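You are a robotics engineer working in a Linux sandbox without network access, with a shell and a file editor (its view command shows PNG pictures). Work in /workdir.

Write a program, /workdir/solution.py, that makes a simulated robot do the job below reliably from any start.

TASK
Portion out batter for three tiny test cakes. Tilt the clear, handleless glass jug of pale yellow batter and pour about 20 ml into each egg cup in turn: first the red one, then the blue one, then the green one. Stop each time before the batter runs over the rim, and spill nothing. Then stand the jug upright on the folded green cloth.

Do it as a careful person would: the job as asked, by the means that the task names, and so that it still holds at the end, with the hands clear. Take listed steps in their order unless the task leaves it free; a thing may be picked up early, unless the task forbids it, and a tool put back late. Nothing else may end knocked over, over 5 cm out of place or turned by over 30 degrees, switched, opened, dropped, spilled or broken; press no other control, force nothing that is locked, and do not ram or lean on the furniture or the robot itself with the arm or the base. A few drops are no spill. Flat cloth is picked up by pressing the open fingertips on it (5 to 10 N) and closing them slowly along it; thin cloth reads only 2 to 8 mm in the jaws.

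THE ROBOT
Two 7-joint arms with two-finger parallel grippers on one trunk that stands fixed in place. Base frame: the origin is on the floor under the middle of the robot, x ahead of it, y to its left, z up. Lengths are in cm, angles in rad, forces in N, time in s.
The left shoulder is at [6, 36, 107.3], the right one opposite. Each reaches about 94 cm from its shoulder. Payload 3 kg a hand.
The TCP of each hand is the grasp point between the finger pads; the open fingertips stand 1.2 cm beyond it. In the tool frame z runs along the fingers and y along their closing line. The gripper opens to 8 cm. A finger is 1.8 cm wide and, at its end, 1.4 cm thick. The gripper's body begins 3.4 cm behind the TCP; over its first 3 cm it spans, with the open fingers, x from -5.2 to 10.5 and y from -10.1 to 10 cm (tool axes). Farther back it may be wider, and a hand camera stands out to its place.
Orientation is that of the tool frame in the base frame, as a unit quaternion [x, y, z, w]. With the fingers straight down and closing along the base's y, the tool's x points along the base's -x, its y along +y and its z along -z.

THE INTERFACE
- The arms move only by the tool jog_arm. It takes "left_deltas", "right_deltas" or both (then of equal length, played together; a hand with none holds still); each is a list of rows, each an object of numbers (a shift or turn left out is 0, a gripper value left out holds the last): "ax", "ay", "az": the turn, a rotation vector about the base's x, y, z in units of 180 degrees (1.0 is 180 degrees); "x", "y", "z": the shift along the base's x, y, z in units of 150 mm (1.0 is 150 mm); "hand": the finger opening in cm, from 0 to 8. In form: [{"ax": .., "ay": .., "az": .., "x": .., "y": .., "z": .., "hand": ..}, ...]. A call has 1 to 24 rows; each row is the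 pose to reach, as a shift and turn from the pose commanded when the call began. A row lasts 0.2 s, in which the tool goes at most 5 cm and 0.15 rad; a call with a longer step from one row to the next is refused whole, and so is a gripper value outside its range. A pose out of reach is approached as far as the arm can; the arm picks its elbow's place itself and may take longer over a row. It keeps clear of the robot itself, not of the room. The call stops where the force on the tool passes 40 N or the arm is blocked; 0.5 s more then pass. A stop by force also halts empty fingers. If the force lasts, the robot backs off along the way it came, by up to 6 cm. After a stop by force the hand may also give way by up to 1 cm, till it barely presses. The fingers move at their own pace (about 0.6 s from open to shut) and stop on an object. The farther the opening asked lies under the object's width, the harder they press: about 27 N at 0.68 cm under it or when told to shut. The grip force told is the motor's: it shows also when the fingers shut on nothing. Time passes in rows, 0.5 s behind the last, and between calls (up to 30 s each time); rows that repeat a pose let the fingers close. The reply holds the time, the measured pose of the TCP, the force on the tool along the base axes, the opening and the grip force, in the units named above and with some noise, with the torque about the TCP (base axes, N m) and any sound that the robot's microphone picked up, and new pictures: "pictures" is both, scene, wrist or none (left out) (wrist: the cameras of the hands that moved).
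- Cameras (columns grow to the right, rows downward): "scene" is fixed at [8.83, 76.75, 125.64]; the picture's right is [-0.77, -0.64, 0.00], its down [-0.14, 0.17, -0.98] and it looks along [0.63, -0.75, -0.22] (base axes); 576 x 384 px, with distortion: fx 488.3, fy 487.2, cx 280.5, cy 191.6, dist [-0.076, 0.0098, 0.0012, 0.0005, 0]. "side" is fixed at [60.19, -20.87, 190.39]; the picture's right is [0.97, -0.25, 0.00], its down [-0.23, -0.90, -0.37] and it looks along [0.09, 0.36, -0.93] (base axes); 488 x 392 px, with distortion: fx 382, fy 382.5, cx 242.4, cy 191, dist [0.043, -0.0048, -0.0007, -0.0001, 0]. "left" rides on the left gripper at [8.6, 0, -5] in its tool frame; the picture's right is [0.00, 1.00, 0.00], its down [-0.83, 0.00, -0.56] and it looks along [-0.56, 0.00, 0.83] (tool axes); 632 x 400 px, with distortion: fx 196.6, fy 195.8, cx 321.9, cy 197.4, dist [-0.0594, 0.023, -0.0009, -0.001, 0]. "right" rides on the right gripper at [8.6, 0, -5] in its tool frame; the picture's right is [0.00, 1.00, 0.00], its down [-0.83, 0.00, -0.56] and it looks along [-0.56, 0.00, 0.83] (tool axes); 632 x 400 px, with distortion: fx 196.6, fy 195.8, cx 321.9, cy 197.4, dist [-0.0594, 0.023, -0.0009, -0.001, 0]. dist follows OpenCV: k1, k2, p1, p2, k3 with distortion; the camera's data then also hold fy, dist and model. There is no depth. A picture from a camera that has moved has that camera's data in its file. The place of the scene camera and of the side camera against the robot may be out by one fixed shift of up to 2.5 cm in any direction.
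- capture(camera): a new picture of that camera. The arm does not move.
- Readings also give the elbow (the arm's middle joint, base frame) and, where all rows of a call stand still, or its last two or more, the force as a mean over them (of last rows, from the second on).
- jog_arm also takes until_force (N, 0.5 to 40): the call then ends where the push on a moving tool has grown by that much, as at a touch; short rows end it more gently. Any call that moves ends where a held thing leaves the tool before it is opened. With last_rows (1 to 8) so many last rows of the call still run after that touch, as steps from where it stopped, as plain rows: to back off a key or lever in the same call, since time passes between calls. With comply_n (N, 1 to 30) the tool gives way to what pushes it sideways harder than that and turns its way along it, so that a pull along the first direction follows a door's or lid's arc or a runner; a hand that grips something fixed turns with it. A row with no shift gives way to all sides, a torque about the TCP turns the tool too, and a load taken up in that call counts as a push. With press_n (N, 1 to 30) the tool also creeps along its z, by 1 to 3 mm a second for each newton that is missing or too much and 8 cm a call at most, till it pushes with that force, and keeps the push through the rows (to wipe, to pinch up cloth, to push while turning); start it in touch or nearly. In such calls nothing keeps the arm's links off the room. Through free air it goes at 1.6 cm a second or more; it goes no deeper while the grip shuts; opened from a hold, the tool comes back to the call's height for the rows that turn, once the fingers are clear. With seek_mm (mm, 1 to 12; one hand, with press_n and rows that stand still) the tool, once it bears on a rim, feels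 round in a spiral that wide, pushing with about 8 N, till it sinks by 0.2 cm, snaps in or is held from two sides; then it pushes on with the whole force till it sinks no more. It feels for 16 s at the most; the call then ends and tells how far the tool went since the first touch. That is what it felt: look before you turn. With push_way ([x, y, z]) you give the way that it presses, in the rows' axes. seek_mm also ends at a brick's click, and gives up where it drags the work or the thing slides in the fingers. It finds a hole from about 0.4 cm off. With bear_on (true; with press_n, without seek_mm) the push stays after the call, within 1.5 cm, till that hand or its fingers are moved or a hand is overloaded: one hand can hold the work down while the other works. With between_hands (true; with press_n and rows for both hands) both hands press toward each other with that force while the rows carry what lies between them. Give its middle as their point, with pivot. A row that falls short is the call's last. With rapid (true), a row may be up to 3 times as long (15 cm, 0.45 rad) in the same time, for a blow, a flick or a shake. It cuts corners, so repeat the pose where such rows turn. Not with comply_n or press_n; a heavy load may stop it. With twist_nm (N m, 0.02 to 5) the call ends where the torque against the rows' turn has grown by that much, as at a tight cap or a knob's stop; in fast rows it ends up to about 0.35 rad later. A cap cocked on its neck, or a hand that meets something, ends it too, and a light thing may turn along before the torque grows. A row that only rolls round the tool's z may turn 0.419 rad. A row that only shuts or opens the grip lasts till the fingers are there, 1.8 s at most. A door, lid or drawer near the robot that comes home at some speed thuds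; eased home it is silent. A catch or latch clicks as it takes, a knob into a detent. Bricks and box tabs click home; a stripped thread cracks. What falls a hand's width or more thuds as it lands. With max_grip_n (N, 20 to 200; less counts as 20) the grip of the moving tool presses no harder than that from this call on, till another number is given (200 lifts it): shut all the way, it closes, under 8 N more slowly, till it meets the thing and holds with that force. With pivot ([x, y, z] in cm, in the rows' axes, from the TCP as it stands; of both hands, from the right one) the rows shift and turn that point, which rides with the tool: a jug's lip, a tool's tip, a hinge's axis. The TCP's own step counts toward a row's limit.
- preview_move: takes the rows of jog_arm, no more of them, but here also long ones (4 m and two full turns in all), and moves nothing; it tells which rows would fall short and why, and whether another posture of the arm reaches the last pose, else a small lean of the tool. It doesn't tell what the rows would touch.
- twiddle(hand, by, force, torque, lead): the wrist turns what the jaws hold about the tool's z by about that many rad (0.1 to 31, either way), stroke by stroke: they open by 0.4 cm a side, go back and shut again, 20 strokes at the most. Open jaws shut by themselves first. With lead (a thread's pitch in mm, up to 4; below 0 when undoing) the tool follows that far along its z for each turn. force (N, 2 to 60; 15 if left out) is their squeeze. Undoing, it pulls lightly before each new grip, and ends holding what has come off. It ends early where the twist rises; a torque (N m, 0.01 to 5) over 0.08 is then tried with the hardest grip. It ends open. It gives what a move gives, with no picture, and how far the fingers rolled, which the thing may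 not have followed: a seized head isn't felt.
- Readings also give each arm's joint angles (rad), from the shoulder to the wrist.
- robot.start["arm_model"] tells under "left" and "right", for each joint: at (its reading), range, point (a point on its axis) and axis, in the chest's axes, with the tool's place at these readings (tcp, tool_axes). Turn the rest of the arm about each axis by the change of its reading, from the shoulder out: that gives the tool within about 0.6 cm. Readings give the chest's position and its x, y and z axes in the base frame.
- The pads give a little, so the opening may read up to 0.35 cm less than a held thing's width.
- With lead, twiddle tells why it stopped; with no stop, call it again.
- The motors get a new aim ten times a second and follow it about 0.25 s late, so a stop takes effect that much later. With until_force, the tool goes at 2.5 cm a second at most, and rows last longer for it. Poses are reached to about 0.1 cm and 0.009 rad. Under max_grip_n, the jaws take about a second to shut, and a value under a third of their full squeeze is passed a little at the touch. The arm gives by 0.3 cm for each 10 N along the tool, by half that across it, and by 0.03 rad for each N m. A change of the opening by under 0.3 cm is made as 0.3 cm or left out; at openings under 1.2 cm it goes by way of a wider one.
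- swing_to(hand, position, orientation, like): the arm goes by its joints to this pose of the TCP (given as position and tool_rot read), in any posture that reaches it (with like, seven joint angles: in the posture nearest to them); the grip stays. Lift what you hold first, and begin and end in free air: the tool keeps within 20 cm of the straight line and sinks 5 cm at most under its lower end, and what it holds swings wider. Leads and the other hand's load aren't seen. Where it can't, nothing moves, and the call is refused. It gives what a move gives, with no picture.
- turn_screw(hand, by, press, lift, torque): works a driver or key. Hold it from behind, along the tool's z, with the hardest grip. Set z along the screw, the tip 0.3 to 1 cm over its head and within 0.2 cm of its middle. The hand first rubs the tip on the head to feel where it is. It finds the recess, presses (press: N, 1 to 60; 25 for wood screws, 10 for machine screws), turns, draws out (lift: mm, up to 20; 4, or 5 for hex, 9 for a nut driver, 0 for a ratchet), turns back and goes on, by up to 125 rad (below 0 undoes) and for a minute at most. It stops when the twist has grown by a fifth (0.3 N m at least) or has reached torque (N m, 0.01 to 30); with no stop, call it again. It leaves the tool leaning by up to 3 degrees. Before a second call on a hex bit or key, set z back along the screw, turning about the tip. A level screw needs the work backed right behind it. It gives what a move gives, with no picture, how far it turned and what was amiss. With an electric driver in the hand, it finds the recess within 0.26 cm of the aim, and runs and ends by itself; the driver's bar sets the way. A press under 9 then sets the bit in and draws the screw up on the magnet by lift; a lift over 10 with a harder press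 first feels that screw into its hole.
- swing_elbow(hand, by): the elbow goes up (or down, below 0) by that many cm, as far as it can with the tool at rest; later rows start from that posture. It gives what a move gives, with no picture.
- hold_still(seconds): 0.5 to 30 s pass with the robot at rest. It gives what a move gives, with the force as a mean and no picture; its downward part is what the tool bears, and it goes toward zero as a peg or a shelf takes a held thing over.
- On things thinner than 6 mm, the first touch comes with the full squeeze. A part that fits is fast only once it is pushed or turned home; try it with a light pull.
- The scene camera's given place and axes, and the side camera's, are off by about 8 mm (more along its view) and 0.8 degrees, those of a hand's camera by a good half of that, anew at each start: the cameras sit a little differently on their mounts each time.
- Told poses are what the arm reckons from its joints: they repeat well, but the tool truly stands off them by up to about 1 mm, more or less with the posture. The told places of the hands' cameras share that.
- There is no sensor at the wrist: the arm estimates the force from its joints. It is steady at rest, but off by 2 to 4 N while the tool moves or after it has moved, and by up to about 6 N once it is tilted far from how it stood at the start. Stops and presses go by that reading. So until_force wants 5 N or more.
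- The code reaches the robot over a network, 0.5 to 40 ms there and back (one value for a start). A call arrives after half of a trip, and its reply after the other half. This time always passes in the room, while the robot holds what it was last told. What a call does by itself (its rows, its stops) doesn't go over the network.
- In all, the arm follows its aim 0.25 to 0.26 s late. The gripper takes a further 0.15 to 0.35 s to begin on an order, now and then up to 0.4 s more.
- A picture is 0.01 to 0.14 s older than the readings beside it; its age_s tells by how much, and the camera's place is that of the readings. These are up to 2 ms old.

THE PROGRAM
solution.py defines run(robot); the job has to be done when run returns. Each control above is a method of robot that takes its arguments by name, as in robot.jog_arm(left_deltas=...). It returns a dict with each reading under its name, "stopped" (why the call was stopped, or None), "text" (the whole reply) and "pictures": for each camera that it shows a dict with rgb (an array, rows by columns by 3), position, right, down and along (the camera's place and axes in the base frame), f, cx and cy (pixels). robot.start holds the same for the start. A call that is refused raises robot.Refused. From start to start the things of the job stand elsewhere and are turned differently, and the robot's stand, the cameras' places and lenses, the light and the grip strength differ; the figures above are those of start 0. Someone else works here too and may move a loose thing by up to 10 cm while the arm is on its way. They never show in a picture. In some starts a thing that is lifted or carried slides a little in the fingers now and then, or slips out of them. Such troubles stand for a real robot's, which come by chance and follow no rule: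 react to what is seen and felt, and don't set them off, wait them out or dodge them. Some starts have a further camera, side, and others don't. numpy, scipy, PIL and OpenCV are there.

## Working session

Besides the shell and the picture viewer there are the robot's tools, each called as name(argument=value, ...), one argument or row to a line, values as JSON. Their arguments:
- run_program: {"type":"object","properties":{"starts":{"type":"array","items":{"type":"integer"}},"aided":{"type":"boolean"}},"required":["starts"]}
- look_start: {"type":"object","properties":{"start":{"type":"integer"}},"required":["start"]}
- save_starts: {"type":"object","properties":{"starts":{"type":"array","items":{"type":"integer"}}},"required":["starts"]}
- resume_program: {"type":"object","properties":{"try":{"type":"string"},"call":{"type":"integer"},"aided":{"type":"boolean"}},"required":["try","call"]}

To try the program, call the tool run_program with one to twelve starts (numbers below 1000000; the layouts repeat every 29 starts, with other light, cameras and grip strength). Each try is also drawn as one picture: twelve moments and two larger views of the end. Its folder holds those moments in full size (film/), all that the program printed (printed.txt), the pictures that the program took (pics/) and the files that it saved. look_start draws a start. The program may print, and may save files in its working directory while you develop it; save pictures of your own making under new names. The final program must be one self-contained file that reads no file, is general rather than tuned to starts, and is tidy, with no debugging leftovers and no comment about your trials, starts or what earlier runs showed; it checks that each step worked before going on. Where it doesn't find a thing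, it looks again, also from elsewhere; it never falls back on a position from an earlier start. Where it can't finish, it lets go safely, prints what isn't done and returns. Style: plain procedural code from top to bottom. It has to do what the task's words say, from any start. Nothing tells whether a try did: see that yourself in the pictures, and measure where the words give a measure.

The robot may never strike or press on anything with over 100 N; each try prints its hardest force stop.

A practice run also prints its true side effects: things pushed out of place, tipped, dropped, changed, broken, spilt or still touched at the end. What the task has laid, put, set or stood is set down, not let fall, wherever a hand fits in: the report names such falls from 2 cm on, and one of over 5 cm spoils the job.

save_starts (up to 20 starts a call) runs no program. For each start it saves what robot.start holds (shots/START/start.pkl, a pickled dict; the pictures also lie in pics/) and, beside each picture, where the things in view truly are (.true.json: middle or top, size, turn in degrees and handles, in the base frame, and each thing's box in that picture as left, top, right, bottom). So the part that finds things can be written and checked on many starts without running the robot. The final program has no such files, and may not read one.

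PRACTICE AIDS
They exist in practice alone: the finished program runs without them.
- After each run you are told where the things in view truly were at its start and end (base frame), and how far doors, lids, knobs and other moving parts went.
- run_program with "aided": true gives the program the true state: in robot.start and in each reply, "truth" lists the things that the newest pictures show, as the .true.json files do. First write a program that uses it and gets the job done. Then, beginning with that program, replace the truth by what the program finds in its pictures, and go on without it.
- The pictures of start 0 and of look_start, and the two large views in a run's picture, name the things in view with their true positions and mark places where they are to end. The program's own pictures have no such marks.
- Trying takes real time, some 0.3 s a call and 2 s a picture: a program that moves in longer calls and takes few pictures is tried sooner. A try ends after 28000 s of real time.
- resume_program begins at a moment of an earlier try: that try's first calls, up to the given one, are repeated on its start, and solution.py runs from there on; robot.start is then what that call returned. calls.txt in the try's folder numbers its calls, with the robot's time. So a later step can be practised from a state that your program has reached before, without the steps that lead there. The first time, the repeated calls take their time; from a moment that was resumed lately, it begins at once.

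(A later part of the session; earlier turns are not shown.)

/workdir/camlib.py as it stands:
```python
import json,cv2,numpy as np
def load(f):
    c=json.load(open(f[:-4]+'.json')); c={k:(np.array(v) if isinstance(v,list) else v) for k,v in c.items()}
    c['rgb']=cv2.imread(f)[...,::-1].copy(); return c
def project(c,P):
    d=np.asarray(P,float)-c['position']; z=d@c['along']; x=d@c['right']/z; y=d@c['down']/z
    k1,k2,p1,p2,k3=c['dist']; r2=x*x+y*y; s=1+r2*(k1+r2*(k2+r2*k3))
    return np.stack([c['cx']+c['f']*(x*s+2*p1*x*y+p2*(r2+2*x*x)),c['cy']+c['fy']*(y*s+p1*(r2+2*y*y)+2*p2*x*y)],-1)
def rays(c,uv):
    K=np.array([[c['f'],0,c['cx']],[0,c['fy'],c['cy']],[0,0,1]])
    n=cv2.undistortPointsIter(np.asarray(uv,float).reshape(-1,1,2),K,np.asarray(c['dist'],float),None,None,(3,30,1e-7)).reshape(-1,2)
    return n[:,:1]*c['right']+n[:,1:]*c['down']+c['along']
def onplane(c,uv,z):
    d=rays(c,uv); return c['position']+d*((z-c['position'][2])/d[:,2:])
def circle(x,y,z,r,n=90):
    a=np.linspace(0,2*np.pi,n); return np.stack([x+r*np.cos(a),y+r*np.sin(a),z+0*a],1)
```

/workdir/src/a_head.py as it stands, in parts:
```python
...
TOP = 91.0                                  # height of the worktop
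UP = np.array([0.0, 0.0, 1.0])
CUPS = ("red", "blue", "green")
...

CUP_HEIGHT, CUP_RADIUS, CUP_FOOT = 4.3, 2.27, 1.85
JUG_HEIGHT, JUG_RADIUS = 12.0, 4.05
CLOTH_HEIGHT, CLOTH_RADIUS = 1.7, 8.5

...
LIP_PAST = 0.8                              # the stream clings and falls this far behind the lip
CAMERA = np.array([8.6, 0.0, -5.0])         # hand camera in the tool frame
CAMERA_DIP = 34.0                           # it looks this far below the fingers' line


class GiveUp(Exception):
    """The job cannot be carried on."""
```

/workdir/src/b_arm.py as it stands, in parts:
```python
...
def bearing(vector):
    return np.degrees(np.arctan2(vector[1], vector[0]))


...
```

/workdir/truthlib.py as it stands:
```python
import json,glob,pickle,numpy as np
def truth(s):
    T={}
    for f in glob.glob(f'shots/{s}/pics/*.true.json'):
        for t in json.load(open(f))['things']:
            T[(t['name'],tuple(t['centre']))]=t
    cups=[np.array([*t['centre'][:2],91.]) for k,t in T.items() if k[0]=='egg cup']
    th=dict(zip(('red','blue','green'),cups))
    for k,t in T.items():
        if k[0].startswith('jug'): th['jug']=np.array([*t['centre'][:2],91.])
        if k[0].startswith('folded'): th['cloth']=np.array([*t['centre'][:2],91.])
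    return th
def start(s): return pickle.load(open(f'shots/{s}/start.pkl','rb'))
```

```bash
cd /workdir && cat > src/d_see.py <<'E'
# ---------------------------------------------------------------- seeing

def project(picture, points):
    """Pixel columns and rows of points; far outside the picture for those out of view."""
    offset = points - picture["position"]
    depth = np.maximum(offset @ picture["along"], 0.01)
    x, y = offset @ picture["right"] / depth, offset @ picture["down"] / depth
    k1, k2, p1, p2, k3 = picture["dist"]
    r2 = np.minimum(x * x + y * y, 5.0)
    scale = 1 + r2 * (k1 + r2 * (k2 + r2 * k3))
    column = picture["cx"] + picture["f"] * (x * scale + 2 * p1 * x * y + p2 * (r2 + 2 * x * x))
    row = picture["cy"] + picture["fy"] * (y * scale + 2 * p2 * x * y + p1 * (r2 + 2 * y * y))
    return column.astype(np.float32), row.astype(np.float32)


def colours(picture, points):
    """Red, green and blue at a table of points; NaN outside the picture."""
    if "smooth" not in picture:
        picture["smooth"] = cv2.GaussianBlur(picture["rgb"].astype(np.float32), (0, 0), 0.6)
    found = cv2.remap(picture["smooth"], *project(picture, points), cv2.INTER_LINEAR,
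                      borderMode=cv2.BORDER_CONSTANT, borderValue=(np.nan,) * 3)
    return np.moveaxis(found, -1, 0)


def tint(picture, name, points):
    """How much the picture has a thing's colour at points: about 1 on it, 0 on the worktop."""
    red, green, blue = colours(picture, points)
    light = red + green + blue + 40
    if name == "red":
        return (red - np.maximum(green, blue)) / light / 0.4
    if name == "blue":
        return (blue - np.maximum(red, 0.7 * green)) / light / 0.3
    if name in ("green", "cloth"):
        return (green - np.maximum(red, blue)) / light / 0.2
    if name == "jug":
        return (np.minimum(red, green) - blue - 0.5 * abs(red - green)) / light / 0.15
    return light / 400


def fit_curve(picture, name, shape, values, reaches):
    """Adjusts values until the curves shape(values) lie where the thing's colour ends.
    Returns them, and the share of the curves that lies on a clear edge."""
    values = np.array(values, float)
    for reach in reaches:
        curves = shape(values)
        points = np.vstack(curves)
        along = np.vstack([np.gradient(curve, axis=0) for curve in curves])
        out = np.cross(along, picture["position"] - points)
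        out /= np.linalg.norm(out, axis=1, keepdims=True)
        pixel = np.linalg.norm(points - picture["position"], axis=1) / picture["f"]
        offsets = np.linspace(-1, 1, 41) * np.maximum(reach, 2 * pixel)[:, None]
        probes = points[:, None] + offsets[..., None] * out[:, None]
        gap = (1.5 * pixel[:, None] * out)[:, None]
        drops = np.nan_to_num(tint(picture, name, probes - gap) - tint(picture, name, probes + gap))
        peaks = np.maximum(drops - 0.75 * drops.max(axis=1, keepdims=True), 0) + 1e-9
        peaks *= abs(np.arange(41) - drops.argmax(axis=1)[:, None]) <= 4 * pixel[:, None] / (
            offsets[:, 1:2] - offsets[:, :1])
        edges = points + out * (np.sum(peaks * offsets, axis=1) / peaks.sum(axis=1))[:, None]
        weights = np.clip(drops.max(axis=1) / 0.3, 0, 1)
        before = values

        def misses(trial):
            apart = np.sum((np.vstack(shape(trial)) - edges) * out, axis=1) / pixel
            return np.r_[apart * weights, 0.5 * (trial - before)]

        values = least_squares(misses, values, loss="cauchy", max_nfev=15,
                               f_scale=max(0.6, reach / 4 / pixel.mean())).x
    clear = (abs(misses(values)[:len(points)]) < 1.5 * weights) & (weights > 0.5)
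    return values, clear.mean()


def finger_shift(picture):
    """Where a hand camera really sits against its told place, in the tool frame, judged by
    the white backs of the open fingers; None if they do not show clearly."""
    sin, cos = np.sin(np.radians(CAMERA_DIP)), np.cos(np.radians(CAMERA_DIP))
    view = {**picture, "position": CAMERA, "right": np.array([0.0, 1.0, 0.0]),
            "down": np.array([-cos, 0, -sin]), "along": np.array([-sin, 0, cos])}
    edges = [np.linspace([0.9, *start], [0.9, *end], 10)[1:-1] for start, end in FINGER_EDGES]
    edges += [edge[::-1] * [1, -1, 1] for edge in edges]
    shift, share = fit_curve(view, "finger", lambda shift: [edge - shift for edge in edges],
                             np.zeros(3), (1.0, 0.6, 0.3, 0.15, 0.1))
    return shift if share > 0.6 else None


def outline(picture, foot, low, high):
    """Silhouette of an upright cone between two (height, radius) rings: its far top edge,
    near bottom edge and two sides."""
    eye = picture["position"] - foot
    radius = low[1] + (high[1] - low[1]) * (eye[2] - low[0]) / (high[0] - low[0])
    side = np.degrees(np.arccos(min(radius / np.hypot(*eye[:2]), 0.98)))
    curves = []
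    for angles, rings in ((np.linspace(side, 360 - side, 32), [high]),
                          (np.linspace(-side, side, 16), [low]),
                          ([side], np.linspace(low, high, 8)), ([-side], np.linspace(high, low, 8))):
        angles, rings = np.radians(bearing(eye) + np.array(angles)), np.array(rings)
        out = np.c_[np.cos(angles), np.sin(angles), 0 * angles]
        curves.append(foot + out * rings[:, 1:] + UP * rings[:, :1])
    return curves


def fit_cup(picture, name, guess, reaches=(1.2, 0.6, 0.3, 0.2)):
    """Foot of a cup near guess, and how well its outline shows."""
    def shape(values):
        return outline(picture, np.r_[values, TOP], CUP_FOOT, (CUP_HEIGHT, CUP_RADIUS))[:2]

    values, share = fit_curve(picture, name, shape, guess[:2], reaches)
    return np.r_[values, TOP], share


def batter_ring(level):
    """Height and radius of the batter in the jug at a level."""
    return level, JUG_BORE + JUG_TAPER * level


def fit_jug(picture, guess):
    """Foot of the jug near guess, the batter's level in it, and how well its outline shows."""
    def shape(values):
        return outline(picture, np.r_[values[:2], guess[2]], batter_ring(JUG_BASE),
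                       batter_ring(values[2]))

    values, share = fit_curve(picture, "jug", shape, [*guess[:2], 6.3], (2, 1.2, 0.6, 0.3, 0.2))
    return np.r_[values[:2], guess[2]], values[2], share


def find(picture, name, near=None, base=TOP):
    """Foot of a thing and how well it shows, or None. The picture is laid flat at half the
    thing's height; blobs of its colour and size are then tested against its shape."""
    height, size = {"jug": (3.5, 3.5), "cloth": (CLOTH_HEIGHT, 5.5)}.get(name, (2.5, 2.0))
    grid = np.dstack([*np.meshgrid(np.arange(45, 105, 0.5), np.arange(-55, 65, 0.5))])
    grid = np.dstack([grid, np.full(grid.shape[:2], base + height)])
    seen = tint(picture, name, grid)
    if np.isnan(seen).all():
        return None
    mask = (seen > np.nanmedian(seen) + 0.45).astype(np.float32)
    blobs = cv2.GaussianBlur(mask, (0, 0), 1.4 * size) - cv2.GaussianBlur(mask, (0, 0), 4 * size)
    if near is not None:
        blobs[np.linalg.norm(grid[..., :2] - near[:2], axis=2) > 14] = 0
    best = None
    for _ in range(3):
        if blobs.max() < 0.2:
            break
        place = np.r_[grid.reshape(-1, 3)[blobs.argmax(), :2], base]
        apart = np.linalg.norm(grid[..., :2] - place[:2], axis=2)
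        blobs[apart < 2.5 * size] = 0
        if name == "cloth":
            share = mask[apart < size].mean() ** 3
        elif name == "jug":
            place, level, share = fit_jug(picture, place)
            share *= 2.5 < level < 10
        else:
            place, share = fit_cup(picture, name, place)
        if share > 0.55 and (best is None or share > best[1]):
            best = place, share
    return best


def cup_volume(level):
    heights = np.linspace(CUP_INSIDE[0, 0], level, 30)
    return np.pi * np.mean(np.interp(heights, *CUP_INSIDE.T) ** 2) * (level - heights[0])


E
python3 - <<'E'
import re
s=open('src/a_head.py').read()
s=s.replace("""CUP_HEIGHT, CUP_RADIUS, CUP_FOOT = 4.3, 2.27, 1.85
JUG_HEIGHT, JUG_RADIUS = 12.0, 4.05
""","""CUP_HEIGHT, CUP_RADIUS = 4.3, 2.27
CUP_FOOT = (0.1, 1.85)                      # height and radius
CUP_INSIDE = np.array([[0.35, 1.55], [1.7, 1.47], [3.0, 1.7], [4.3, 2.05]])
JUG_HEIGHT, JUG_RADIUS = 12.0, 4.05
JUG_BASE, JUG_BORE, JUG_TAPER = 0.5, 3.38, 0.038    # its inside: floor, radius, widening per cm
""")
s=s.replace("""

class GiveUp""","""FINGER_EDGES = (((6.5, -3.2), (6.5, -2.25)), ((6.5, -2.25), (5.45, -0.68)),   # tool y and z
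                ((5.3, -0.65), (5.27, 0.85)), ((5.27, 0.85), (4.8, 0.85)),
                ((4.8, 0.85), (4.82, -0.65)))


class GiveUp""")
open('src/a_head.py','w').write(s)
E
cat > lib.py <<'E'
exec(''.join(open(f'/workdir/src/{n}.py').read() for n in ('a_head','b_arm','c_plan','d_see')))
from truthlib import *
from camlib import load
np.set_printoptions(precision=2,suppress=True,linewidth=200)
def draw(pic,curves,crop=None,scale=3,col=(255,0,255),im=None):
    if im is None: im=cv2.resize(pic['rgb'],None,fx=scale,fy=scale,interpolation=cv2.INTER_CUBIC)
    for c in curves:
        u,v=project(pic,np.array(c))
        for a,b in zip(u,v):
            if abs(a)<5000 and abs(b)<5000: cv2.circle(im,(int((a+.5)*scale),int((b+.5)*scale)),1,col,-1)
    return im
def around(pic,im,p,r,scale=3):
    u,v=project(pic,np.array([p])); return cv2.getRectSubPix(im,(2*r*scale,2*r*scale),(float(u[0]*scale),float(v[0]*scale)))
def sheet(tiles,cols,f='/workdir/pics/m.png'):
    tiles=list(tiles)
    while len(tiles)%cols: tiles.append(tiles[0]*0)
    cv2.imwrite(f,np.vstack([np.hstack(tiles[i:i+cols]) for i in range(0,len(tiles),cols)])[...,::-1])
def label(im,t): cv2.putText(im,t,(2,12),0,0.42,(255,255,0),1); return im
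E
cat > t1.py <<'E'
from lib import *
for f in ['runs/006_start0/pics/063_left.png','runs/006_start0/pics/129_left.png','runs/003_start0/pics/013_right.png','runs/003_start0/pics/003_right.png','runs/003_start0/pics/006_right.png','runs/003_start0/pics/008_right.png','runs/003_start0/pics/000_right.png','runs/003_start0/pics/000_left.png']:
    t=time.time(); print(f,finger_shift(load(f)),time.time()-t)
S=[]
for s in range(40):
    st=start(s)
    for h in ('left','right'):
        x=finger_shift(st['pictures'][h]); 
        if x is not None: S.append(x)
S=np.array(S); print(len(S),S.mean(0),S.std(0),abs(S).max(0))
E
python3 t1.py
```

```text
runs/006_start0/pics/063_left.png [ 0.19 -0.43 -0.01] 0.03921008110046387
runs/006_start0/pics/129_left.png [ 0.19 -0.43 -0.01] 0.03283071517944336
runs/003_start0/pics/013_right.png [-0.05  0.15 -0.18] 0.027777433395385742
runs/003_start0/pics/003_right.png [-0.05  0.15 -0.19] 0.026353836059570312
runs/003_start0/pics/006_right.png [-0.05  0.15 -0.19] 0.02604222297668457
runs/003_start0/pics/008_right.png [-0.05  0.15 -0.19] 0.027652502059936523
runs/003_start0/pics/000_right.png [-0.06  0.15 -0.16] 0.027008533477783203
runs/003_start0/pics/000_left.png [ 0.18 -0.43  0.01] 0.02723979949951172
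63 [-0.27  0.01  0.  ] [0.43 0.26 0.45] [1.13 0.53 1.11]
```

```bash
cd /workdir && cat > t1.py <<'E'
from lib import *
S=[];tiles=[]
for s in range(40):
    st=start(s)
    for h in ('left','right'):
        picture=st['pictures'][h]
        sin, cos = np.sin(np.radians(CAMERA_DIP)), np.cos(np.radians(CAMERA_DIP))
        view = {**picture, "position": CAMERA, "right": np.array([0.0, 1.0, 0.0]),"down": np.array([-cos, 0, -sin]), "along": np.array([-sin, 0, cos])}
        edges = [np.linspace([0.9, *a], [0.9, *b], 10)[1:-1] for a, b in FINGER_EDGES]
        edges += [edge[::-1] * [1, -1, 1] for edge in edges]
        shift, share = fit_curve(view, "finger", lambda shift: [edge - shift for edge in edges],np.zeros(3), (1.0, 0.6, 0.3, 0.15, 0.1))
        R=Rotation.from_quat(st[h+'_tool_rot']).as_matrix()
        print(s,h,shift,round(share,2),R.T@(picture['position']-st[h+'_position']),R.T@picture['along'],picture['f'],picture['cx'],picture['cy'])
        if s<8: tiles.append(label(draw(view,[e-shift for e in edges],scale=1)[220:400,80:560].copy(),f'{s} {share:.2f}'))
sheet(tiles,3)
E
python3 t1.py | head -50
```

```text
0 left [ 0.18 -0.43  0.01] 0.92 [ 8.64 -0.01 -5.13] [-0.56  0.    0.83] 196.6 321.9 197.4
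0 right [-0.06  0.15 -0.16] 0.78 [ 8.63 -0.01 -5.13] [-0.56  0.    0.83] 196.6 321.9 197.4
1 left [-1.04 -0.33  0.45] 0.79 [ 8.63  0.05 -5.15] [-0.56  0.    0.83] 196.6 321.9 197.4
1 right [-0.28  0.17 -0.06] 0.81 [ 8.64 -0.01 -5.16] [-0.56  0.    0.83] 196.6 321.9 197.4
2 left [-0.17  0.33  0.66] 0.8 [ 8.69  0.01 -5.17] [-0.56 -0.    0.83] 196.6 321.9 197.4
2 right [-0.38  0.39 -0.54] 0.76 [ 8.61 -0.01 -5.15] [-0.56 -0.    0.83] 196.6 321.9 197.4
3 left [-0.14  0.2  -0.53] 0.88 [ 8.6   0.03 -5.14] [-0.56  0.    0.83] 196.6 321.9 197.4
3 right [-0.74 -0.11  0.2 ] 0.84 [ 8.61  0.04 -5.13] [-0.56 -0.    0.83] 196.6 321.9 197.4
4 left [-0.5  -0.36  1.11] 0.79 [ 8.64 -0.07 -5.15] [-0.56 -0.    0.83] 196.6 321.9 197.4
4 right [-0.11  0.37  0.16] 0.85 [ 8.6   0.   -5.14] [-0.56  0.    0.83] 196.6 321.9 197.4
5 left [-1.64 -0.07  2.41] 0.24 [ 8.61  0.04 -5.15] [-0.56 -0.    0.83] 196.6 321.9 197.4
5 right [-0.99  0.52  0.56] 0.79 [ 8.63  0.   -5.19] [-0.56 -0.    0.83] 196.6 321.9 197.4
6 left [-0.47  0.18  0.35] 0.78 [ 8.6   0.05 -5.14] [-0.56  0.    0.83] 196.6 321.9 197.4
6 right [-0.89 -0.37 -0.09] 0.42 [ 8.63 -0.02 -5.12] [-0.56  0.    0.83] 196.6 321.9 197.4
7 left [-0.51 -0.27  0.33] 0.81 [ 8.63 -0.06 -5.17] [-0.56  0.    0.83] 196.6 321.9 197.4
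7 right [-1.17  0.16  1.66] 0.21 [ 8.59  0.   -5.12] [-0.56  0.    0.83] 196.6 321.9 197.4
8 left [ 0.32 -0.07 -0.79] 0.98 [ 8.64  0.03 -5.14] [-0.56  0.    0.83] 196.6 321.9 197.4
8 right [-1.03 -0.14  0.4 ] 0.86 [ 8.63 -0.01 -5.14] [-0.56 -0.    0.83] 196.6 321.9 197.4
9 left [-0.35 -0.19 -0.08] 0.79 [ 8.58  0.05 -5.16] [-0.56 -0.    0.83] 196.6 321.9 197.4
9 right [-0.1  -0.26 -0.08] 0.75 [ 8.62  0.   -5.14] [-0.56  0.    0.83] 196.6 321.9 197.4
10 left [ 0.44  0.51 -0.47] 0.8 [ 8.58 -0.01 -5.14] [-0.56 -0.    0.83] 196.6 321.9 197.4
10 right [ 0.09  0.16 -0.99] 0.36 [ 8.59  0.01 -5.11] [-0.56  0.    0.83] 196.6 321.9 197.4
11 left [ 0.01 -0.34  0.02] 0.84 [ 8.6  -0.03 -5.12] [-0.56  0.    0.83] 196.6 321.9 197.4
11 right [-0.02 -0.19  0.1 ] 0.76 [ 8.61  0.03 -5.12] [-0.56  0.    0.83] 196.6 321.9 197.4
12 left [-0.19 -0.2  -0.65] 0.98 [ 8.59 -0.03 -5.14] [-0.56 -0.    0.83] 196.6 321.9 197.4
12 right [-0.35 -0.25  0.37] 0.68 [ 8.6   0.02 -5.13] [-0.56 -0.    0.83] 196.6 321.9 197.4
13 left [ 0.52  0.26 -0.9 ] 0.98 [ 8.6   0.08 -5.13] [-0.56  0.    0.83] 196.6 321.9 197.4
13 right [ 0.04  0.01 -0.39] 0.72 [ 8.63 -0.02 -5.13] [-0.56  0.    0.83] 196.6 321.9 197.4
14 left [-0.97 -0.01  0.35] 0.79 [ 8.67 -0.02 -5.13] [-0.56  0.    0.83] 196.6 321.9 197.4
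14 right [-0.32 -0.07 -0.27] 0.68 [ 8.62 -0.02 -5.13] [-0.56  0.    0.83] 196.6 321.9 197.4
15 left [-0.22  0.53  0.29] 0.82 [ 8.59  0.02 -5.16] [-0.56  0.    0.83] 196.6 321.9 197.4
15 right [-1.07  0.38  0.34] 0.78 [ 8.67  0.02 -5.14] [-0.56 -0.    0.83] 196.6 321.9 197.4
16 left [-0.53 -0.1   0.35] 0.78 [ 8.67 -0.01 -5.14] [-0.56  0.    0.83] 196.6 321.9 197.4
16 right [-1.08  0.69  1.69] 0.26 [ 8.6  -0.01 -5.17] [-0.56  0.    0.83] 196.6 321.9 197.4
17 left [-0.05 -0.16 -0.47] 0.9 [ 8.65 -0.07 -5.13] [-0.56  0.    0.83] 196.6 321.9 197.4
17 right [-1.08 -0.24  0.21] 0.84 [ 8.86  0.03 -5.01] [-0.56 -0.    0.83] 196.6 321.9 197.4
18 left [ 0.57  0.43 -0.27] 0.91 [ 8.59 -0.09 -5.15] [-0.56  0.    0.83] 196.6 321.9 197.4
18 right [ 0.28 -0.1   0.03] 0.8 [ 8.64  0.02 -5.16] [-0.56  0.    0.83] 196.6 321.9 197.4
19 left [ 0.19  0.32 -0.57] 0.9 [ 8.59  0.05 -5.14] [-0.56  0.    0.83] 196.6 321.9 197.4
19 right [-0.88 -0.43 -0.26] 0.51 [ 8.62 -0.02 -5.16] [-0.56 -0.    0.83] 196.6 321.9 197.4
20 left [-0.54 -0.22  0.24] 0.85 [ 8.66  0.   -5.13] [-0.56  0.    0.83] 196.6 321.9 197.4
20 right [-0.45 -0.51 -0.66] 0.46 [ 8.58 -0.03 -5.15] [-0.56  0.    0.83] 196.6 321.9 197.4
21 left [ 0.51 -0.32 -0.64] 0.94 [ 8.58  0.02 -5.15] [-0.56  0.    0.83] 196.6 321.9 197.4
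21 right [-0.81 -0.    0.46] 0.94 [ 8.65  0.02 -5.13] [-0.56 -0.    0.83] 196.6 321.9 197.4
22 left [ 0.3   0.29 -0.78] 0.94 [ 8.55  0.05 -5.14] [-0.56 -0.    0.83] 196.6 321.9 197.4
22 right [-0.3   0.2   0.13] 0.91 [ 8.63  0.   -5.13] [-0.56 -0.    0.83] 196.6 321.9 197.4
23 left [-0.39 -0.26  0.3 ] 0.86 [ 8.57 -0.03 -5.17] [-0.56  0.    0.83] 196.6 321.9 197.4
23 right [-0.54 -0.11  0.34] 0.92 [ 8.61  0.   -5.15] [-0.56  0.    0.83] 196.6 321.9 197.4
24 left [ 0.08  0.07 -0.39] 0.84 [ 8.55 -0.04 -5.13] [-0.56 -0.    0.83] 196.6 321.9 197.4
24 right [ 0.33  0.26 -0.36] 0.57 [ 8.62 -0.01 -5.17] [-0.56 -0.    0.83] 196.6 321.9 197.4
```

View /workdir/pics/m.png

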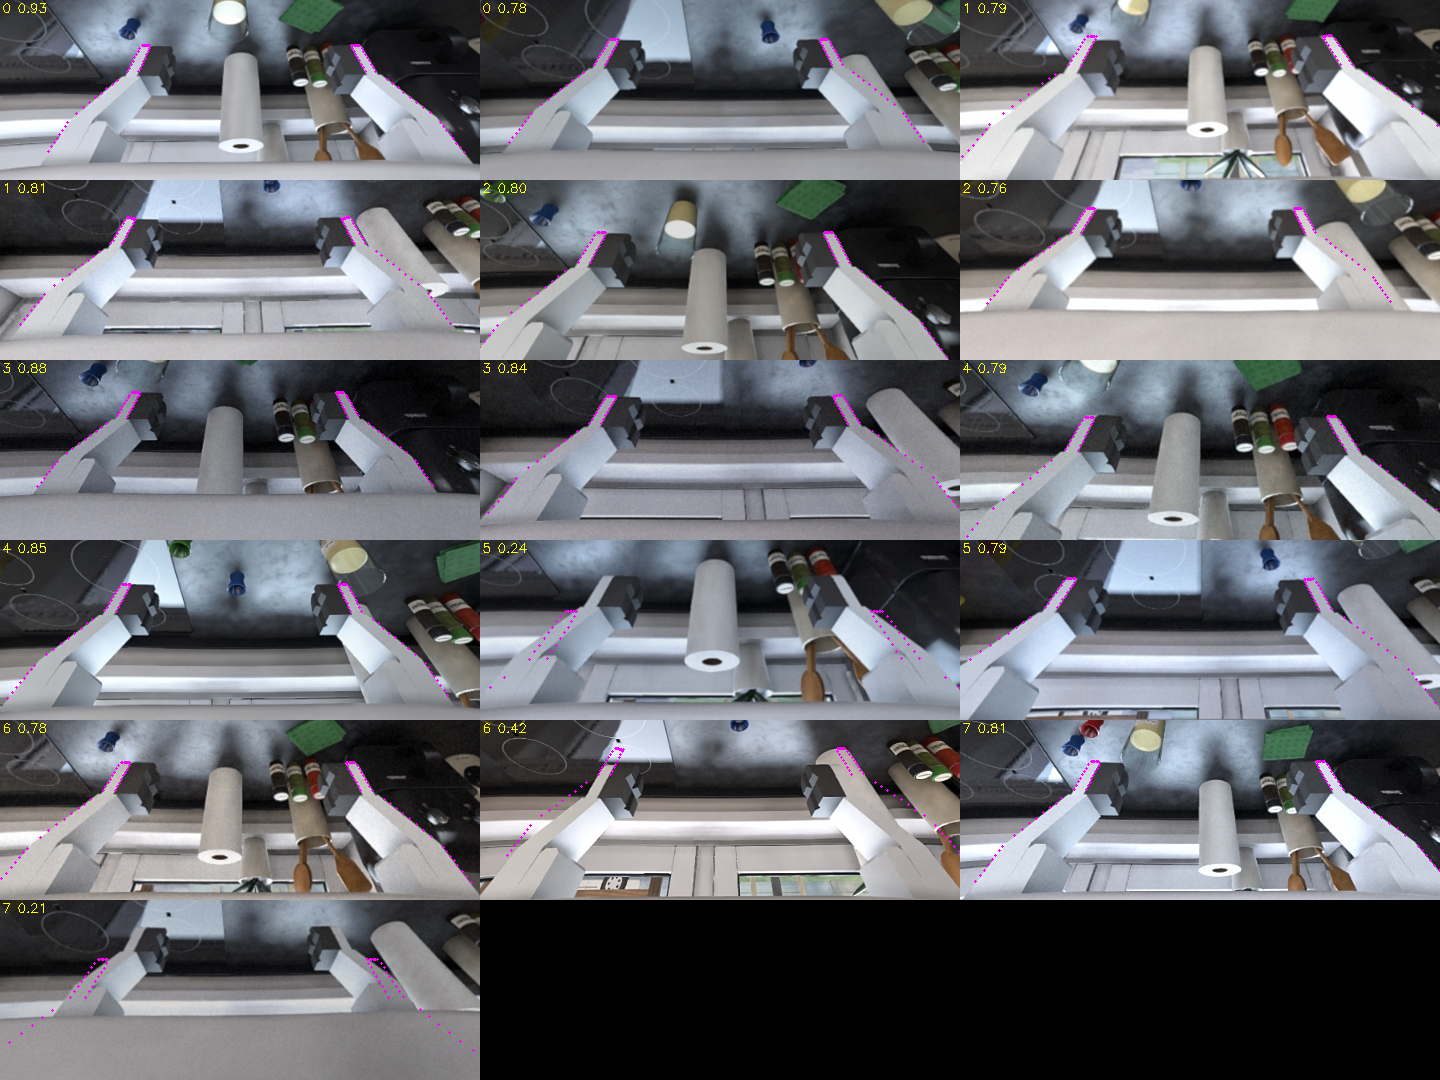

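```bash
cd /workdir && python3 - <<'E'
s=open('src/d_see.py').read()
s=s.replace("""    shift, share = fit_curve(view, "finger", lambda shift: [edge - shift for edge in edges],
                             np.zeros(3), (1.0, 0.6, 0.3, 0.15, 0.1))
""","""    points = np.vstack(edges)
    out = np.vstack([np.cross(np.gradient(edge, axis=0), [1, 0, 0]) for edge in edges])
    out *= 0.17 / np.linalg.norm(out, axis=1, keepdims=True)
    shifts = np.mgrid[-1.6:1.7:0.2, -1:1.1:0.2, -1.6:1.7:0.2].reshape(3, -1).T[:, None]
    drops = tint(view, "finger", points - out - shifts) - tint(view, "finger", points + out - shifts)
    guess = shifts[np.nansum(np.clip(drops, -0.4, 0.4), axis=1).argmax(), 0]
    shift, share = fit_curve(view, "finger", lambda shift: [edge - shift for edge in edges],
                             guess, (0.25, 0.15, 0.1))
""")
open('src/d_see.py','w').write(s)
s=open('src/a_head.py').read()
s=s.replace("[8.6, 0.0, -5.0]","[8.62, 0.0, -5.14]").replace("CAMERA_DIP = 34.0 ","CAMERA_DIP = 34.2 ")
s=s.replace("""(((6.5, -3.2), (6.5, -2.25)), ((6.5, -2.25), (5.45, -0.68)),   # tool y and z
                ((5.3, -0.65), (5.27, 0.85)), ((5.27, 0.85), (4.8, 0.85)),
                ((4.8, 0.85), (4.82, -0.65)))""","""(((6.5, -3.3), (6.5, -2.35)), ((6.5, -2.35), (5.45, -0.78)),   # tool y and z
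                ((5.3, -0.75), (5.27, 0.75)), ((5.27, 0.75), (4.8, 0.75)),
                ((4.8, 0.75), (4.82, -0.75)))""")
open('src/a_head.py','w').write(s)
E
cat > t2.py <<'E'
from lib import *
S=[];E={k:[] for k in ('red','blue','green','jug','cloth')};A=[];b=[];tiles=[]
for s in range(40):
    st=start(s); th=truth(s)
    for h in ('left','right'):
        pic=st['pictures'][h]; sh=finger_shift(pic)
        R=Rotation.from_quat(st[h+'_tool_rot']).as_matrix()
        if sh is None: print(s,h,'no fingers'); continue
        S.append(sh); pic['position']=pic['position']+R@sh
        o=[]
        for n in E:
            t=time.time(); f=find(pic,n); dt=time.time()-t
            if f is None: o.append(n+' -'); continue
            e=f[0]-th[n]; o.append(f'{n} {e[0]:.1f},{e[1]:.1f} ({f[1]:.2f})'+(' !!!' if np.linalg.norm(e)>1.5 else ''))
            if np.linalg.norm(e)<1.5:
                E[n].append(e)
                if n in CUPS:
                    d=th[n]+UP*3-pic['position']; J=np.c_[np.eye(2),-d[:2]/d[2]]@R; A.append(J); b.append(e[:2])
        print(s,h,sh,' | '.join(o))
S=np.array(S); print(len(S),S.mean(0),S.std(0),abs(S).max(0))
for n in E: print(n,len(E[n]),np.mean(E[n],0),np.std(E[n],0))
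print('shift excess',np.linalg.lstsq(np.vstack(A),np.concatenate(b),rcond=None)[0],dt)
E
python3 t2.py
```

```text
0 left [ 0.17 -0.43  0.08] red 0.2,-0.5 (0.96) | blue 0.6,-0.5 (1.00) | green 0.1,-0.6 (0.94) | jug -0.3,-0.3 (0.95) | cloth -0.7,-0.9 (1.00)
0 right [-0.07  0.15 -0.09] red 0.2,-0.1 (0.96) | blue 0.4,-0.1 (1.00) | green 0.1,0.0 (1.00) | jug 0.9,0.5 (0.81) | cloth -
1 left [-1.05 -0.33  0.52] red 0.4,-0.7 (1.00) | blue 0.6,-0.3 (0.83) | green 0.9,-0.9 (0.85) | jug -0.3,-0.0 (1.00) | cloth -1.7,-1.3 (1.00) !!!
1 right [-0.29  0.17  0.  ] red -0.0,-0.4 (0.96) | blue -0.2,-0.4 (0.94) | green 0.1,-0.3 (1.00) | jug -0.5,-0.8 (0.97) | cloth -1.2,-4.3 (0.99) !!!
2 left [-0.17  0.33  0.73] red -0.1,0.0 (1.00) | blue 0.3,-0.1 (0.92) | green 0.1,-0.3 (0.92) | jug -0.5,0.0 (1.00) | cloth -1.2,-0.9 (1.00) !!!
2 right [-0.38  0.39 -0.48] red -0.0,-0.1 (1.00) | blue 0.1,0.1 (0.90) | green -0.1,-0.0 (1.00) | jug -0.2,-0.8 (1.00) | cloth -
3 left [-0.14  0.2  -0.46] red 0.3,-0.2 (1.00) | blue 0.4,-0.2 (0.85) | green 0.2,-0.3 (0.98) | jug -0.0,-0.1 (0.97) | cloth -0.6,-0.3 (1.00)
3 right [-0.74 -0.11  0.26] red 0.2,0.1 (0.90) | blue 0.1,-0.1 (0.98) | green 0.1,0.1 (1.00) | jug -0.2,-0.6 (0.94) | cloth -1.6,-1.3 (0.88) !!!
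4 left [-0.51 -0.36  1.18] red 0.3,0.3 (0.92) | blue -0.2,0.3 (0.88) | green -0.3,0.6 (0.94) | jug -0.2,0.4 (1.00) | cloth -0.4,-0.3 (1.00)
4 right [-0.12  0.37  0.23] red 0.4,-0.3 (0.94) | blue 0.3,-0.5 (1.00) | green 0.1,-0.3 (1.00) | jug -0.0,-0.6 (1.00) | cloth -0.9,-2.3 (1.00) !!!
5 left [-0.83 -0.03  0.3 ] red -0.1,-0.2 (0.92) | blue -0.0,-0.0 (0.79) | green 0.0,-0.2 (1.00) | jug -0.2,0.0 (0.95) | cloth -0.7,-0.1 (1.00)
5 right [-1.    0.53  0.63] red 0.1,-0.2 (1.00) | blue 0.3,-0.4 (1.00) | green - | jug 0.0,-0.7 (1.00) | cloth -0.7,-1.1 (0.85)
6 left [-0.48  0.18  0.42] red -0.3,-0.1 (0.90) | blue -0.5,0.2 (0.94) | green -0.5,-0.1 (1.00) | jug -0.5,0.1 (0.88) | cloth -0.7,-0.7 (1.00)
6 right [-0.4  -0.01  0.51] red 36.3,67.7 (0.67) !!! | blue -0.4,-0.0 (0.96) | green -0.0,-0.0 (1.00) | jug -0.4,-0.4 (0.88) | cloth -1.2,-2.2 (1.00) !!!
7 left [-0.52 -0.27  0.4 ] red 0.3,-0.3 (1.00) | blue 0.1,0.1 (0.98) | green 0.2,-0.1 (0.94) | jug -0.2,0.0 (1.00) | cloth -1.0,-0.6 (1.00)
7 right [ 0.07  0.19 -1.07] red 18.6,48.9 (0.65) !!! | blue 0.2,-0.6 (0.94) | green -0.0,-0.6 (0.90) | jug 0.1,-1.2 (0.91) | cloth -0.5,-4.1 (1.00) !!!
8 left [ 0.32 -0.07 -0.72] red -0.1,-0.0 (0.94) | blue -0.0,0.3 (0.88) | green 0.2,0.2 (1.00) | jug -0.3,0.1 (0.98) | cloth -1.2,-0.3 (1.00)
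8 right [-1.04 -0.14  0.47] red -0.2,-0.1 (0.94) | blue 0.1,0.0 (0.98) | green 0.1,0.0 (1.00) | jug -0.4,-0.3 (0.95) | cloth -
9 left [-0.36 -0.19 -0.01] red 34.3,52.7 (0.83) !!! | blue 0.1,0.1 (0.88) | green 0.7,-0.6 (0.88) | jug -0.5,0.1 (0.98) | cloth -1.1,-0.9 (1.00)
9 right [-0.11 -0.26 -0.01] red -0.2,-0.3 (1.00) | blue -0.5,-0.3 (0.98) | green -0.1,-0.0 (1.00) | jug -0.3,-0.8 (1.00) | cloth -1.1,-3.9 (0.94) !!!
10 left [ 0.44  0.51 -0.4 ] red 0.2,-0.5 (1.00) | blue 0.2,-0.8 (0.83) | green 0.1,-0.8 (1.00) | jug -0.3,-0.4 (0.94) | cloth -0.8,-1.2 (1.00)
10 right no fingers
11 left [ 0.01 -0.34  0.08] red 0.5,-0.0 (0.96) | blue 0.4,0.1 (0.90) | green 0.7,-0.1 (1.00) | jug 0.3,0.1 (0.88) | cloth -0.9,0.0 (1.00)
11 right [-0.02 -0.19  0.17] red -0.4,-0.2 (0.96) | blue -0.5,-0.2 (0.94) | green -0.2,-0.2 (1.00) | jug -0.4,-0.6 (1.00) | cloth -1.4,-2.0 (1.00) !!!
12 left [-0.19 -0.2  -0.58] red 0.3,-0.2 (1.00) | blue 0.6,-0.2 (0.92) | green - | jug 19.1,32.4 (0.56) !!! | cloth 0.0,-0.1 (1.00)
12 right [-0.31 -0.21  0.44] red 0.5,-0.7 (0.92) | blue 0.9,-0.6 (0.98) | green 0.6,-0.4 (1.00) | jug 0.2,-0.9 (0.95) | cloth 0.0,-2.1 (1.00) !!!
13 left [ 0.52  0.26 -0.83] red -0.1,0.6 (1.00) | blue -0.7,1.1 (0.83) | green -0.2,1.0 (1.00) | jug -0.3,0.3 (0.98) | cloth -1.0,0.1 (1.00)
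13 right [ 0.04  0.01 -0.32] red 0.5,-0.1 (0.83) | blue 0.3,-0.2 (0.85) | green 8.8,50.9 (0.71) !!! | jug 0.2,-0.5 (1.00) | cloth -2.0,0.1 (0.56) !!!
14 left [-0.98 -0.01  0.42] red -0.3,0.1 (1.00) | blue -0.3,0.1 (0.83) | green 0.0,-0.1 (0.98) | jug -0.7,0.1 (1.00) | cloth -1.5,-0.4 (1.00) !!!
14 right [-0.32 -0.07 -0.2 ] red -0.2,-0.0 (0.90) | blue -0.1,0.2 (0.94) | green -0.1,-0.1 (1.00) | jug -0.5,-0.3 (0.97) | cloth -1.0,-1.4 (1.00) !!!
15 left [-0.22  0.53  0.36] red 0.3,-1.0 (1.00) | blue 0.4,-1.3 (0.75) | green 0.8,-1.5 (0.85) !!! | jug -0.2,-0.3 (0.97) | cloth -0.6,-0.8 (1.00)
15 right [-1.07  0.38  0.41] red 0.1,-0.2 (0.79) | blue -0.2,-0.3 (0.83) | green 5.5,52.2 (0.65) !!! | jug -0.2,-0.5 (1.00) | cloth -0.6,-2.3 (0.81) !!!
16 left [-0.53 -0.11  0.42] red 0.4,-0.1 (0.94) | blue 0.6,-0.3 (0.92) | green 0.5,-0.2 (0.92) | jug 0.0,0.0 (0.98) | cloth -0.8,-0.9 (1.00)
16 right [-0.38  0.33 -0.68] red 0.0,0.0 (0.92) | blue -0.1,-0.3 (0.96) | green -0.1,0.0 (1.00) | jug -0.4,-0.7 (1.00) | cloth 0.2,-4.4 (0.83) !!!
17 left [-0.06 -0.17 -0.4 ] red 0.6,0.7 (0.94) | blue 0.4,0.7 (0.77) | green 0.7,1.0 (0.81) | jug 0.2,0.6 (0.88) | cloth 0.0,0.4 (1.00)
17 right [-1.09 -0.24  0.27] red -0.5,0.0 (0.92) | blue -0.7,-0.3 (0.88) | green -0.5,-0.0 (1.00) | jug 2.7,4.3 (0.66) !!! | cloth -
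18 left [ 0.57  0.43 -0.2 ] red 0.6,-0.4 (0.96) | blue - | green 0.7,-0.4 (0.67) | jug 0.3,-0.0 (0.97) | cloth -0.2,0.4 (0.98)
18 right [ 0.28 -0.1   0.1 ] red 0.5,0.4 (0.90) | blue 0.3,0.0 (0.98) | green 0.0,0.4 (0.98) | jug 0.4,0.3 (1.00) | cloth -0.7,-1.1 (1.00)
19 left [ 0.18  0.32 -0.5 ] red 31.6,49.4 (1.00) !!! | blue 0.1,-0.2 (0.83) | green 0.1,-0.3 (1.00) | jug -0.4,-0.0 (1.00) | cloth -0.8,-0.7 (1.00)
19 right no fingers
20 left [-0.55 -0.22  0.31] red -0.0,0.1 (0.98) | blue -0.2,0.4 (0.69) | green -0.1,0.0 (1.00) | jug -0.4,0.1 (1.00) | cloth -1.5,-0.5 (1.00) !!!
20 right no fingers
21 left [ 0.51 -0.32 -0.57] red 0.2,0.2 (1.00) | blue 0.4,0.4 (0.85) | green 0.5,0.2 (1.00) | jug 25.5,34.9 (0.59) !!! | cloth -0.9,0.5 (1.00)
21 right [-0.82 -0.    0.52] red 0.1,-0.0 (0.92) | blue 0.2,-0.2 (1.00) | green 0.0,0.1 (0.94) | jug -0.5,-0.6 (1.00) | cloth -2.4,0.0 (0.71) !!!
22 left [ 0.3   0.29 -0.71] red 0.0,-0.5 (1.00) | blue 0.1,-0.3 (0.90) | green - | jug 0.0,-0.1 (0.95) | cloth -0.4,-0.1 (1.00)
22 right [-0.3   0.2   0.18] red 40.6,74.9 (0.69) !!! | blue -0.8,0.2 (0.98) | green -0.3,0.1 (1.00) | jug -1.1,-0.4 (0.97) | cloth -1.9,-1.6 (1.00) !!!
23 left [-0.39 -0.27  0.37] red 0.3,-0.1 (1.00) | blue -0.1,-0.2 (1.00) | green -0.3,0.1 (1.00) | jug 0.2,0.1 (0.98) | cloth 0.2,-0.4 (1.00)
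23 right [-0.55 -0.11  0.41] red 0.5,-0.2 (1.00) | blue 0.3,-0.2 (0.96) | green 0.0,-0.1 (1.00) | jug 0.3,-0.3 (1.00) | cloth 0.2,-1.4 (0.89)
24 left [ 0.08  0.07 -0.32] red 0.4,0.7 (0.81) | blue 0.3,0.6 (0.85) | green 0.0,0.5 (0.98) | jug -0.1,0.4 (0.98) | cloth -0.6,0.0 (1.00)
24 right no fingers
25 left [-0.99  0.34  0.26] red 0.3,0.2 (0.79) | blue 0.5,0.0 (0.90) | green 0.4,-0.4 (1.00) | jug -0.3,0.1 (0.97) | cloth -1.0,-0.5 (1.00)
25 right [-0.55 -0.19 -0.15] red 0.0,0.1 (0.92) | blue -0.1,-0.4 (0.79) | green -0.2,0.0 (1.00) | jug -0.3,-0.5 (1.00) | cloth 0.0,-3.0 (0.85) !!!
26 left [-0.62 -0.08  0.16] red 36.3,55.7 (1.00) !!! | blue -0.1,0.2 (0.77) | green 0.1,0.2 (0.81) | jug -0.2,0.4 (0.92) | cloth 0.2,-0.2 (1.00)
26 right no fingers
27 left [ 0.14  0.07 -0.61] red 37.7,51.3 (1.00) !!! | blue -0.2,-0.0 (0.85) | green 38.9,66.1 (0.85) !!! | jug -0.0,-0.0 (0.88) | cloth -0.5,-0.9 (1.00)
27 right [-0.02  0.11  0.23] red 0.1,-0.0 (0.94) | blue 0.1,-0.3 (1.00) | green 0.2,-0.2 (1.00) | jug 0.2,-0.7 (0.98) | cloth -
28 left [-0.06  0.16 -0.32] red 0.2,-0.5 (0.90) | blue 0.4,-0.4 (0.92) | green - | jug -0.0,0.1 (1.00) | cloth -0.5,0.0 (1.00)
28 right [-0.62  0.28 -0.07] red 0.5,-0.3 (0.94) | blue 0.4,-0.1 (0.96) | green 0.3,-0.4 (0.98) | jug 0.4,-0.6 (0.98) | cloth 0.0,-1.5 (1.00)
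29 left [-0.01  0.14 -0.76] red -0.1,-0.1 (0.96) | blue -0.0,0.1 (0.83) | green -0.1,-0.1 (1.00) | jug 32.5,27.6 (0.66) !!! | cloth -1.7,-0.9 (0.96) !!!
29 right [-1.14 -0.15  0.32] red -0.8,-0.3 (0.96) | blue -1.0,-0.2 (1.00) | green -0.7,0.0 (1.00) | jug -1.2,-0.7 (0.94) | cloth -3.7,-1.9 (0.56) !!!
30 left [-0.23  0.19 -0.06] red 0.3,-0.6 (0.92) | blue 0.2,-0.6 (0.77) | green 0.3,-0.7 (0.92) | jug -0.2,0.1 (0.94) | cloth -0.7,-1.3 (1.00)
30 right [-0.14  0.42 -0.51] red 39.7,64.8 (0.67) !!! | blue 0.0,-0.8 (1.00) | green 0.1,-0.6 (1.00) | jug -0.4,-0.9 (0.97) | cloth -1.2,-3.8 (1.00) !!!
31 left [-0.45 -0.02  0.73] red -0.0,-0.0 (1.00) | blue 0.4,-0.0 (0.83) | green 0.2,-0.2 (1.00) | jug -0.0,-0.1 (0.98) | cloth -0.2,-0.4 (1.00)
31 right [ 0.21 -0.19  0.13] red -0.0,0.4 (0.98) | blue -0.2,0.3 (1.00) | green -0.4,0.3 (1.00) | jug -0.2,-0.2 (1.00) | cloth 1.3,-3.4 (0.62) !!!
32 left [ 0.46 -0.11  0.23] red 0.4,-0.2 (1.00) | blue 0.5,-0.3 (0.96) | green 0.4,-0.4 (0.85) | jug -0.1,-0.2 (0.98) | cloth -0.6,-0.3 (1.00)
32 right [-0.37 -0.11  0.16] red 0.4,0.3 (1.00) | blue 0.5,0.2 (0.96) | green 0.3,0.2 (1.00) | jug 0.2,-0.2 (0.84) | cloth -1.1,-0.8 (0.92)
33 left [-0.22  0.22 -0.11] red 0.7,-0.5 (0.96) | blue 1.0,-1.2 (0.79) !!! | green - | jug 0.3,-0.2 (1.00) | cloth -0.9,-0.3 (1.00)
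33 right [-0.06  0.25  0.13] red 0.1,0.0 (0.94) | blue 0.3,-0.1 (1.00) | green 0.3,0.1 (1.00) | jug -0.3,-0.4 (0.98) | cloth -0.9,-1.3 (1.00) !!!
34 left [-0.4  -0.28  0.62] red 0.0,0.1 (0.96) | blue 0.2,0.3 (0.85) | green 0.2,0.2 (1.00) | jug -0.1,0.3 (0.95) | cloth -0.7,0.4 (1.00)
34 right [-0.35  0.08  0.7 ] red -0.2,-0.0 (0.98) | blue -0.0,-0.1 (0.92) | green -0.1,0.0 (1.00) | jug -0.3,-0.4 (1.00) | cloth -0.7,-1.1 (1.00)
35 left [-0.26  0.37 -0.02] red 0.2,-0.6 (0.98) | blue 0.1,-0.5 (1.00) | green 0.1,-0.7 (1.00) | jug -0.0,-0.2 (0.81) | cloth -0.7,-1.2 (1.00)
35 right [ 0.12  0.26 -0.76] red 34.3,64.2 (0.79) !!! | blue -0.5,-0.8 (0.98) | green -0.1,-0.4 (1.00) | jug -0.2,-1.3 (0.92) | cloth -1.2,-4.2 (1.00) !!!
36 left [-0.51 -0.41  1.08] red 0.2,-0.0 (1.00) | blue -0.1,0.4 (0.88) | green 0.1,0.3 (1.00) | jug -0.2,0.3 (0.98) | cloth -0.5,-0.1 (1.00)
36 right [ 0.02 -0.11 -0.59] red 18.3,52.2 (0.85) !!! | blue -0.0,0.1 (0.94) | green -0.1,0.2 (1.00) | jug -0.3,-0.1 (0.98) | cloth -1.0,-1.1 (1.00)
37 left [-0.4  -0.49  0.68] red 0.6,-0.4 (1.00) | blue 0.9,-0.4 (0.83) | green 42.9,65.5 (0.60) !!! | jug 0.4,-0.0 (0.94) | cloth -0.2,-0.3 (1.00)
37 right no fingers
38 left [-0.5   0.14 -0.27] red 0.8,0.0 (0.92) | blue 0.8,-0.0 (0.75) | green 1.0,0.0 (0.96) | jug 0.2,0.2 (0.86) | cloth -0.1,0.1 (1.00)
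38 right no fingers
39 left [-0.47 -0.07  0.11] red 0.0,0.2 (0.94) | blue -0.1,0.3 (0.77) | green -0.1,0.6 (1.00) | jug -0.4,0.1 (0.94) | cloth -0.8,-0.2 (1.00)
39 right no fingers
72 [-0.28  0.03  0.04] [0.42 0.26 0.47] [1.14 0.53 1.18]
red 62 [ 0.15 -0.11  0.  ] [0.3  0.32 0.  ]
blue 70 [ 0.09 -0.1   0.  ] [0.38 0.38 0.  ]
green 62 [ 0.11 -0.07  0.  ] [0.33 0.38 0.  ]
jug 68 [-0.15 -0.21  0.  ] [0.34 0.41 0.  ]
cloth 41 [-0.6  -0.46  0.  ] [0.37 0.51 0.  ]
shift excess [-0.16 -0.13  0.06] 0.005075693130493164
```

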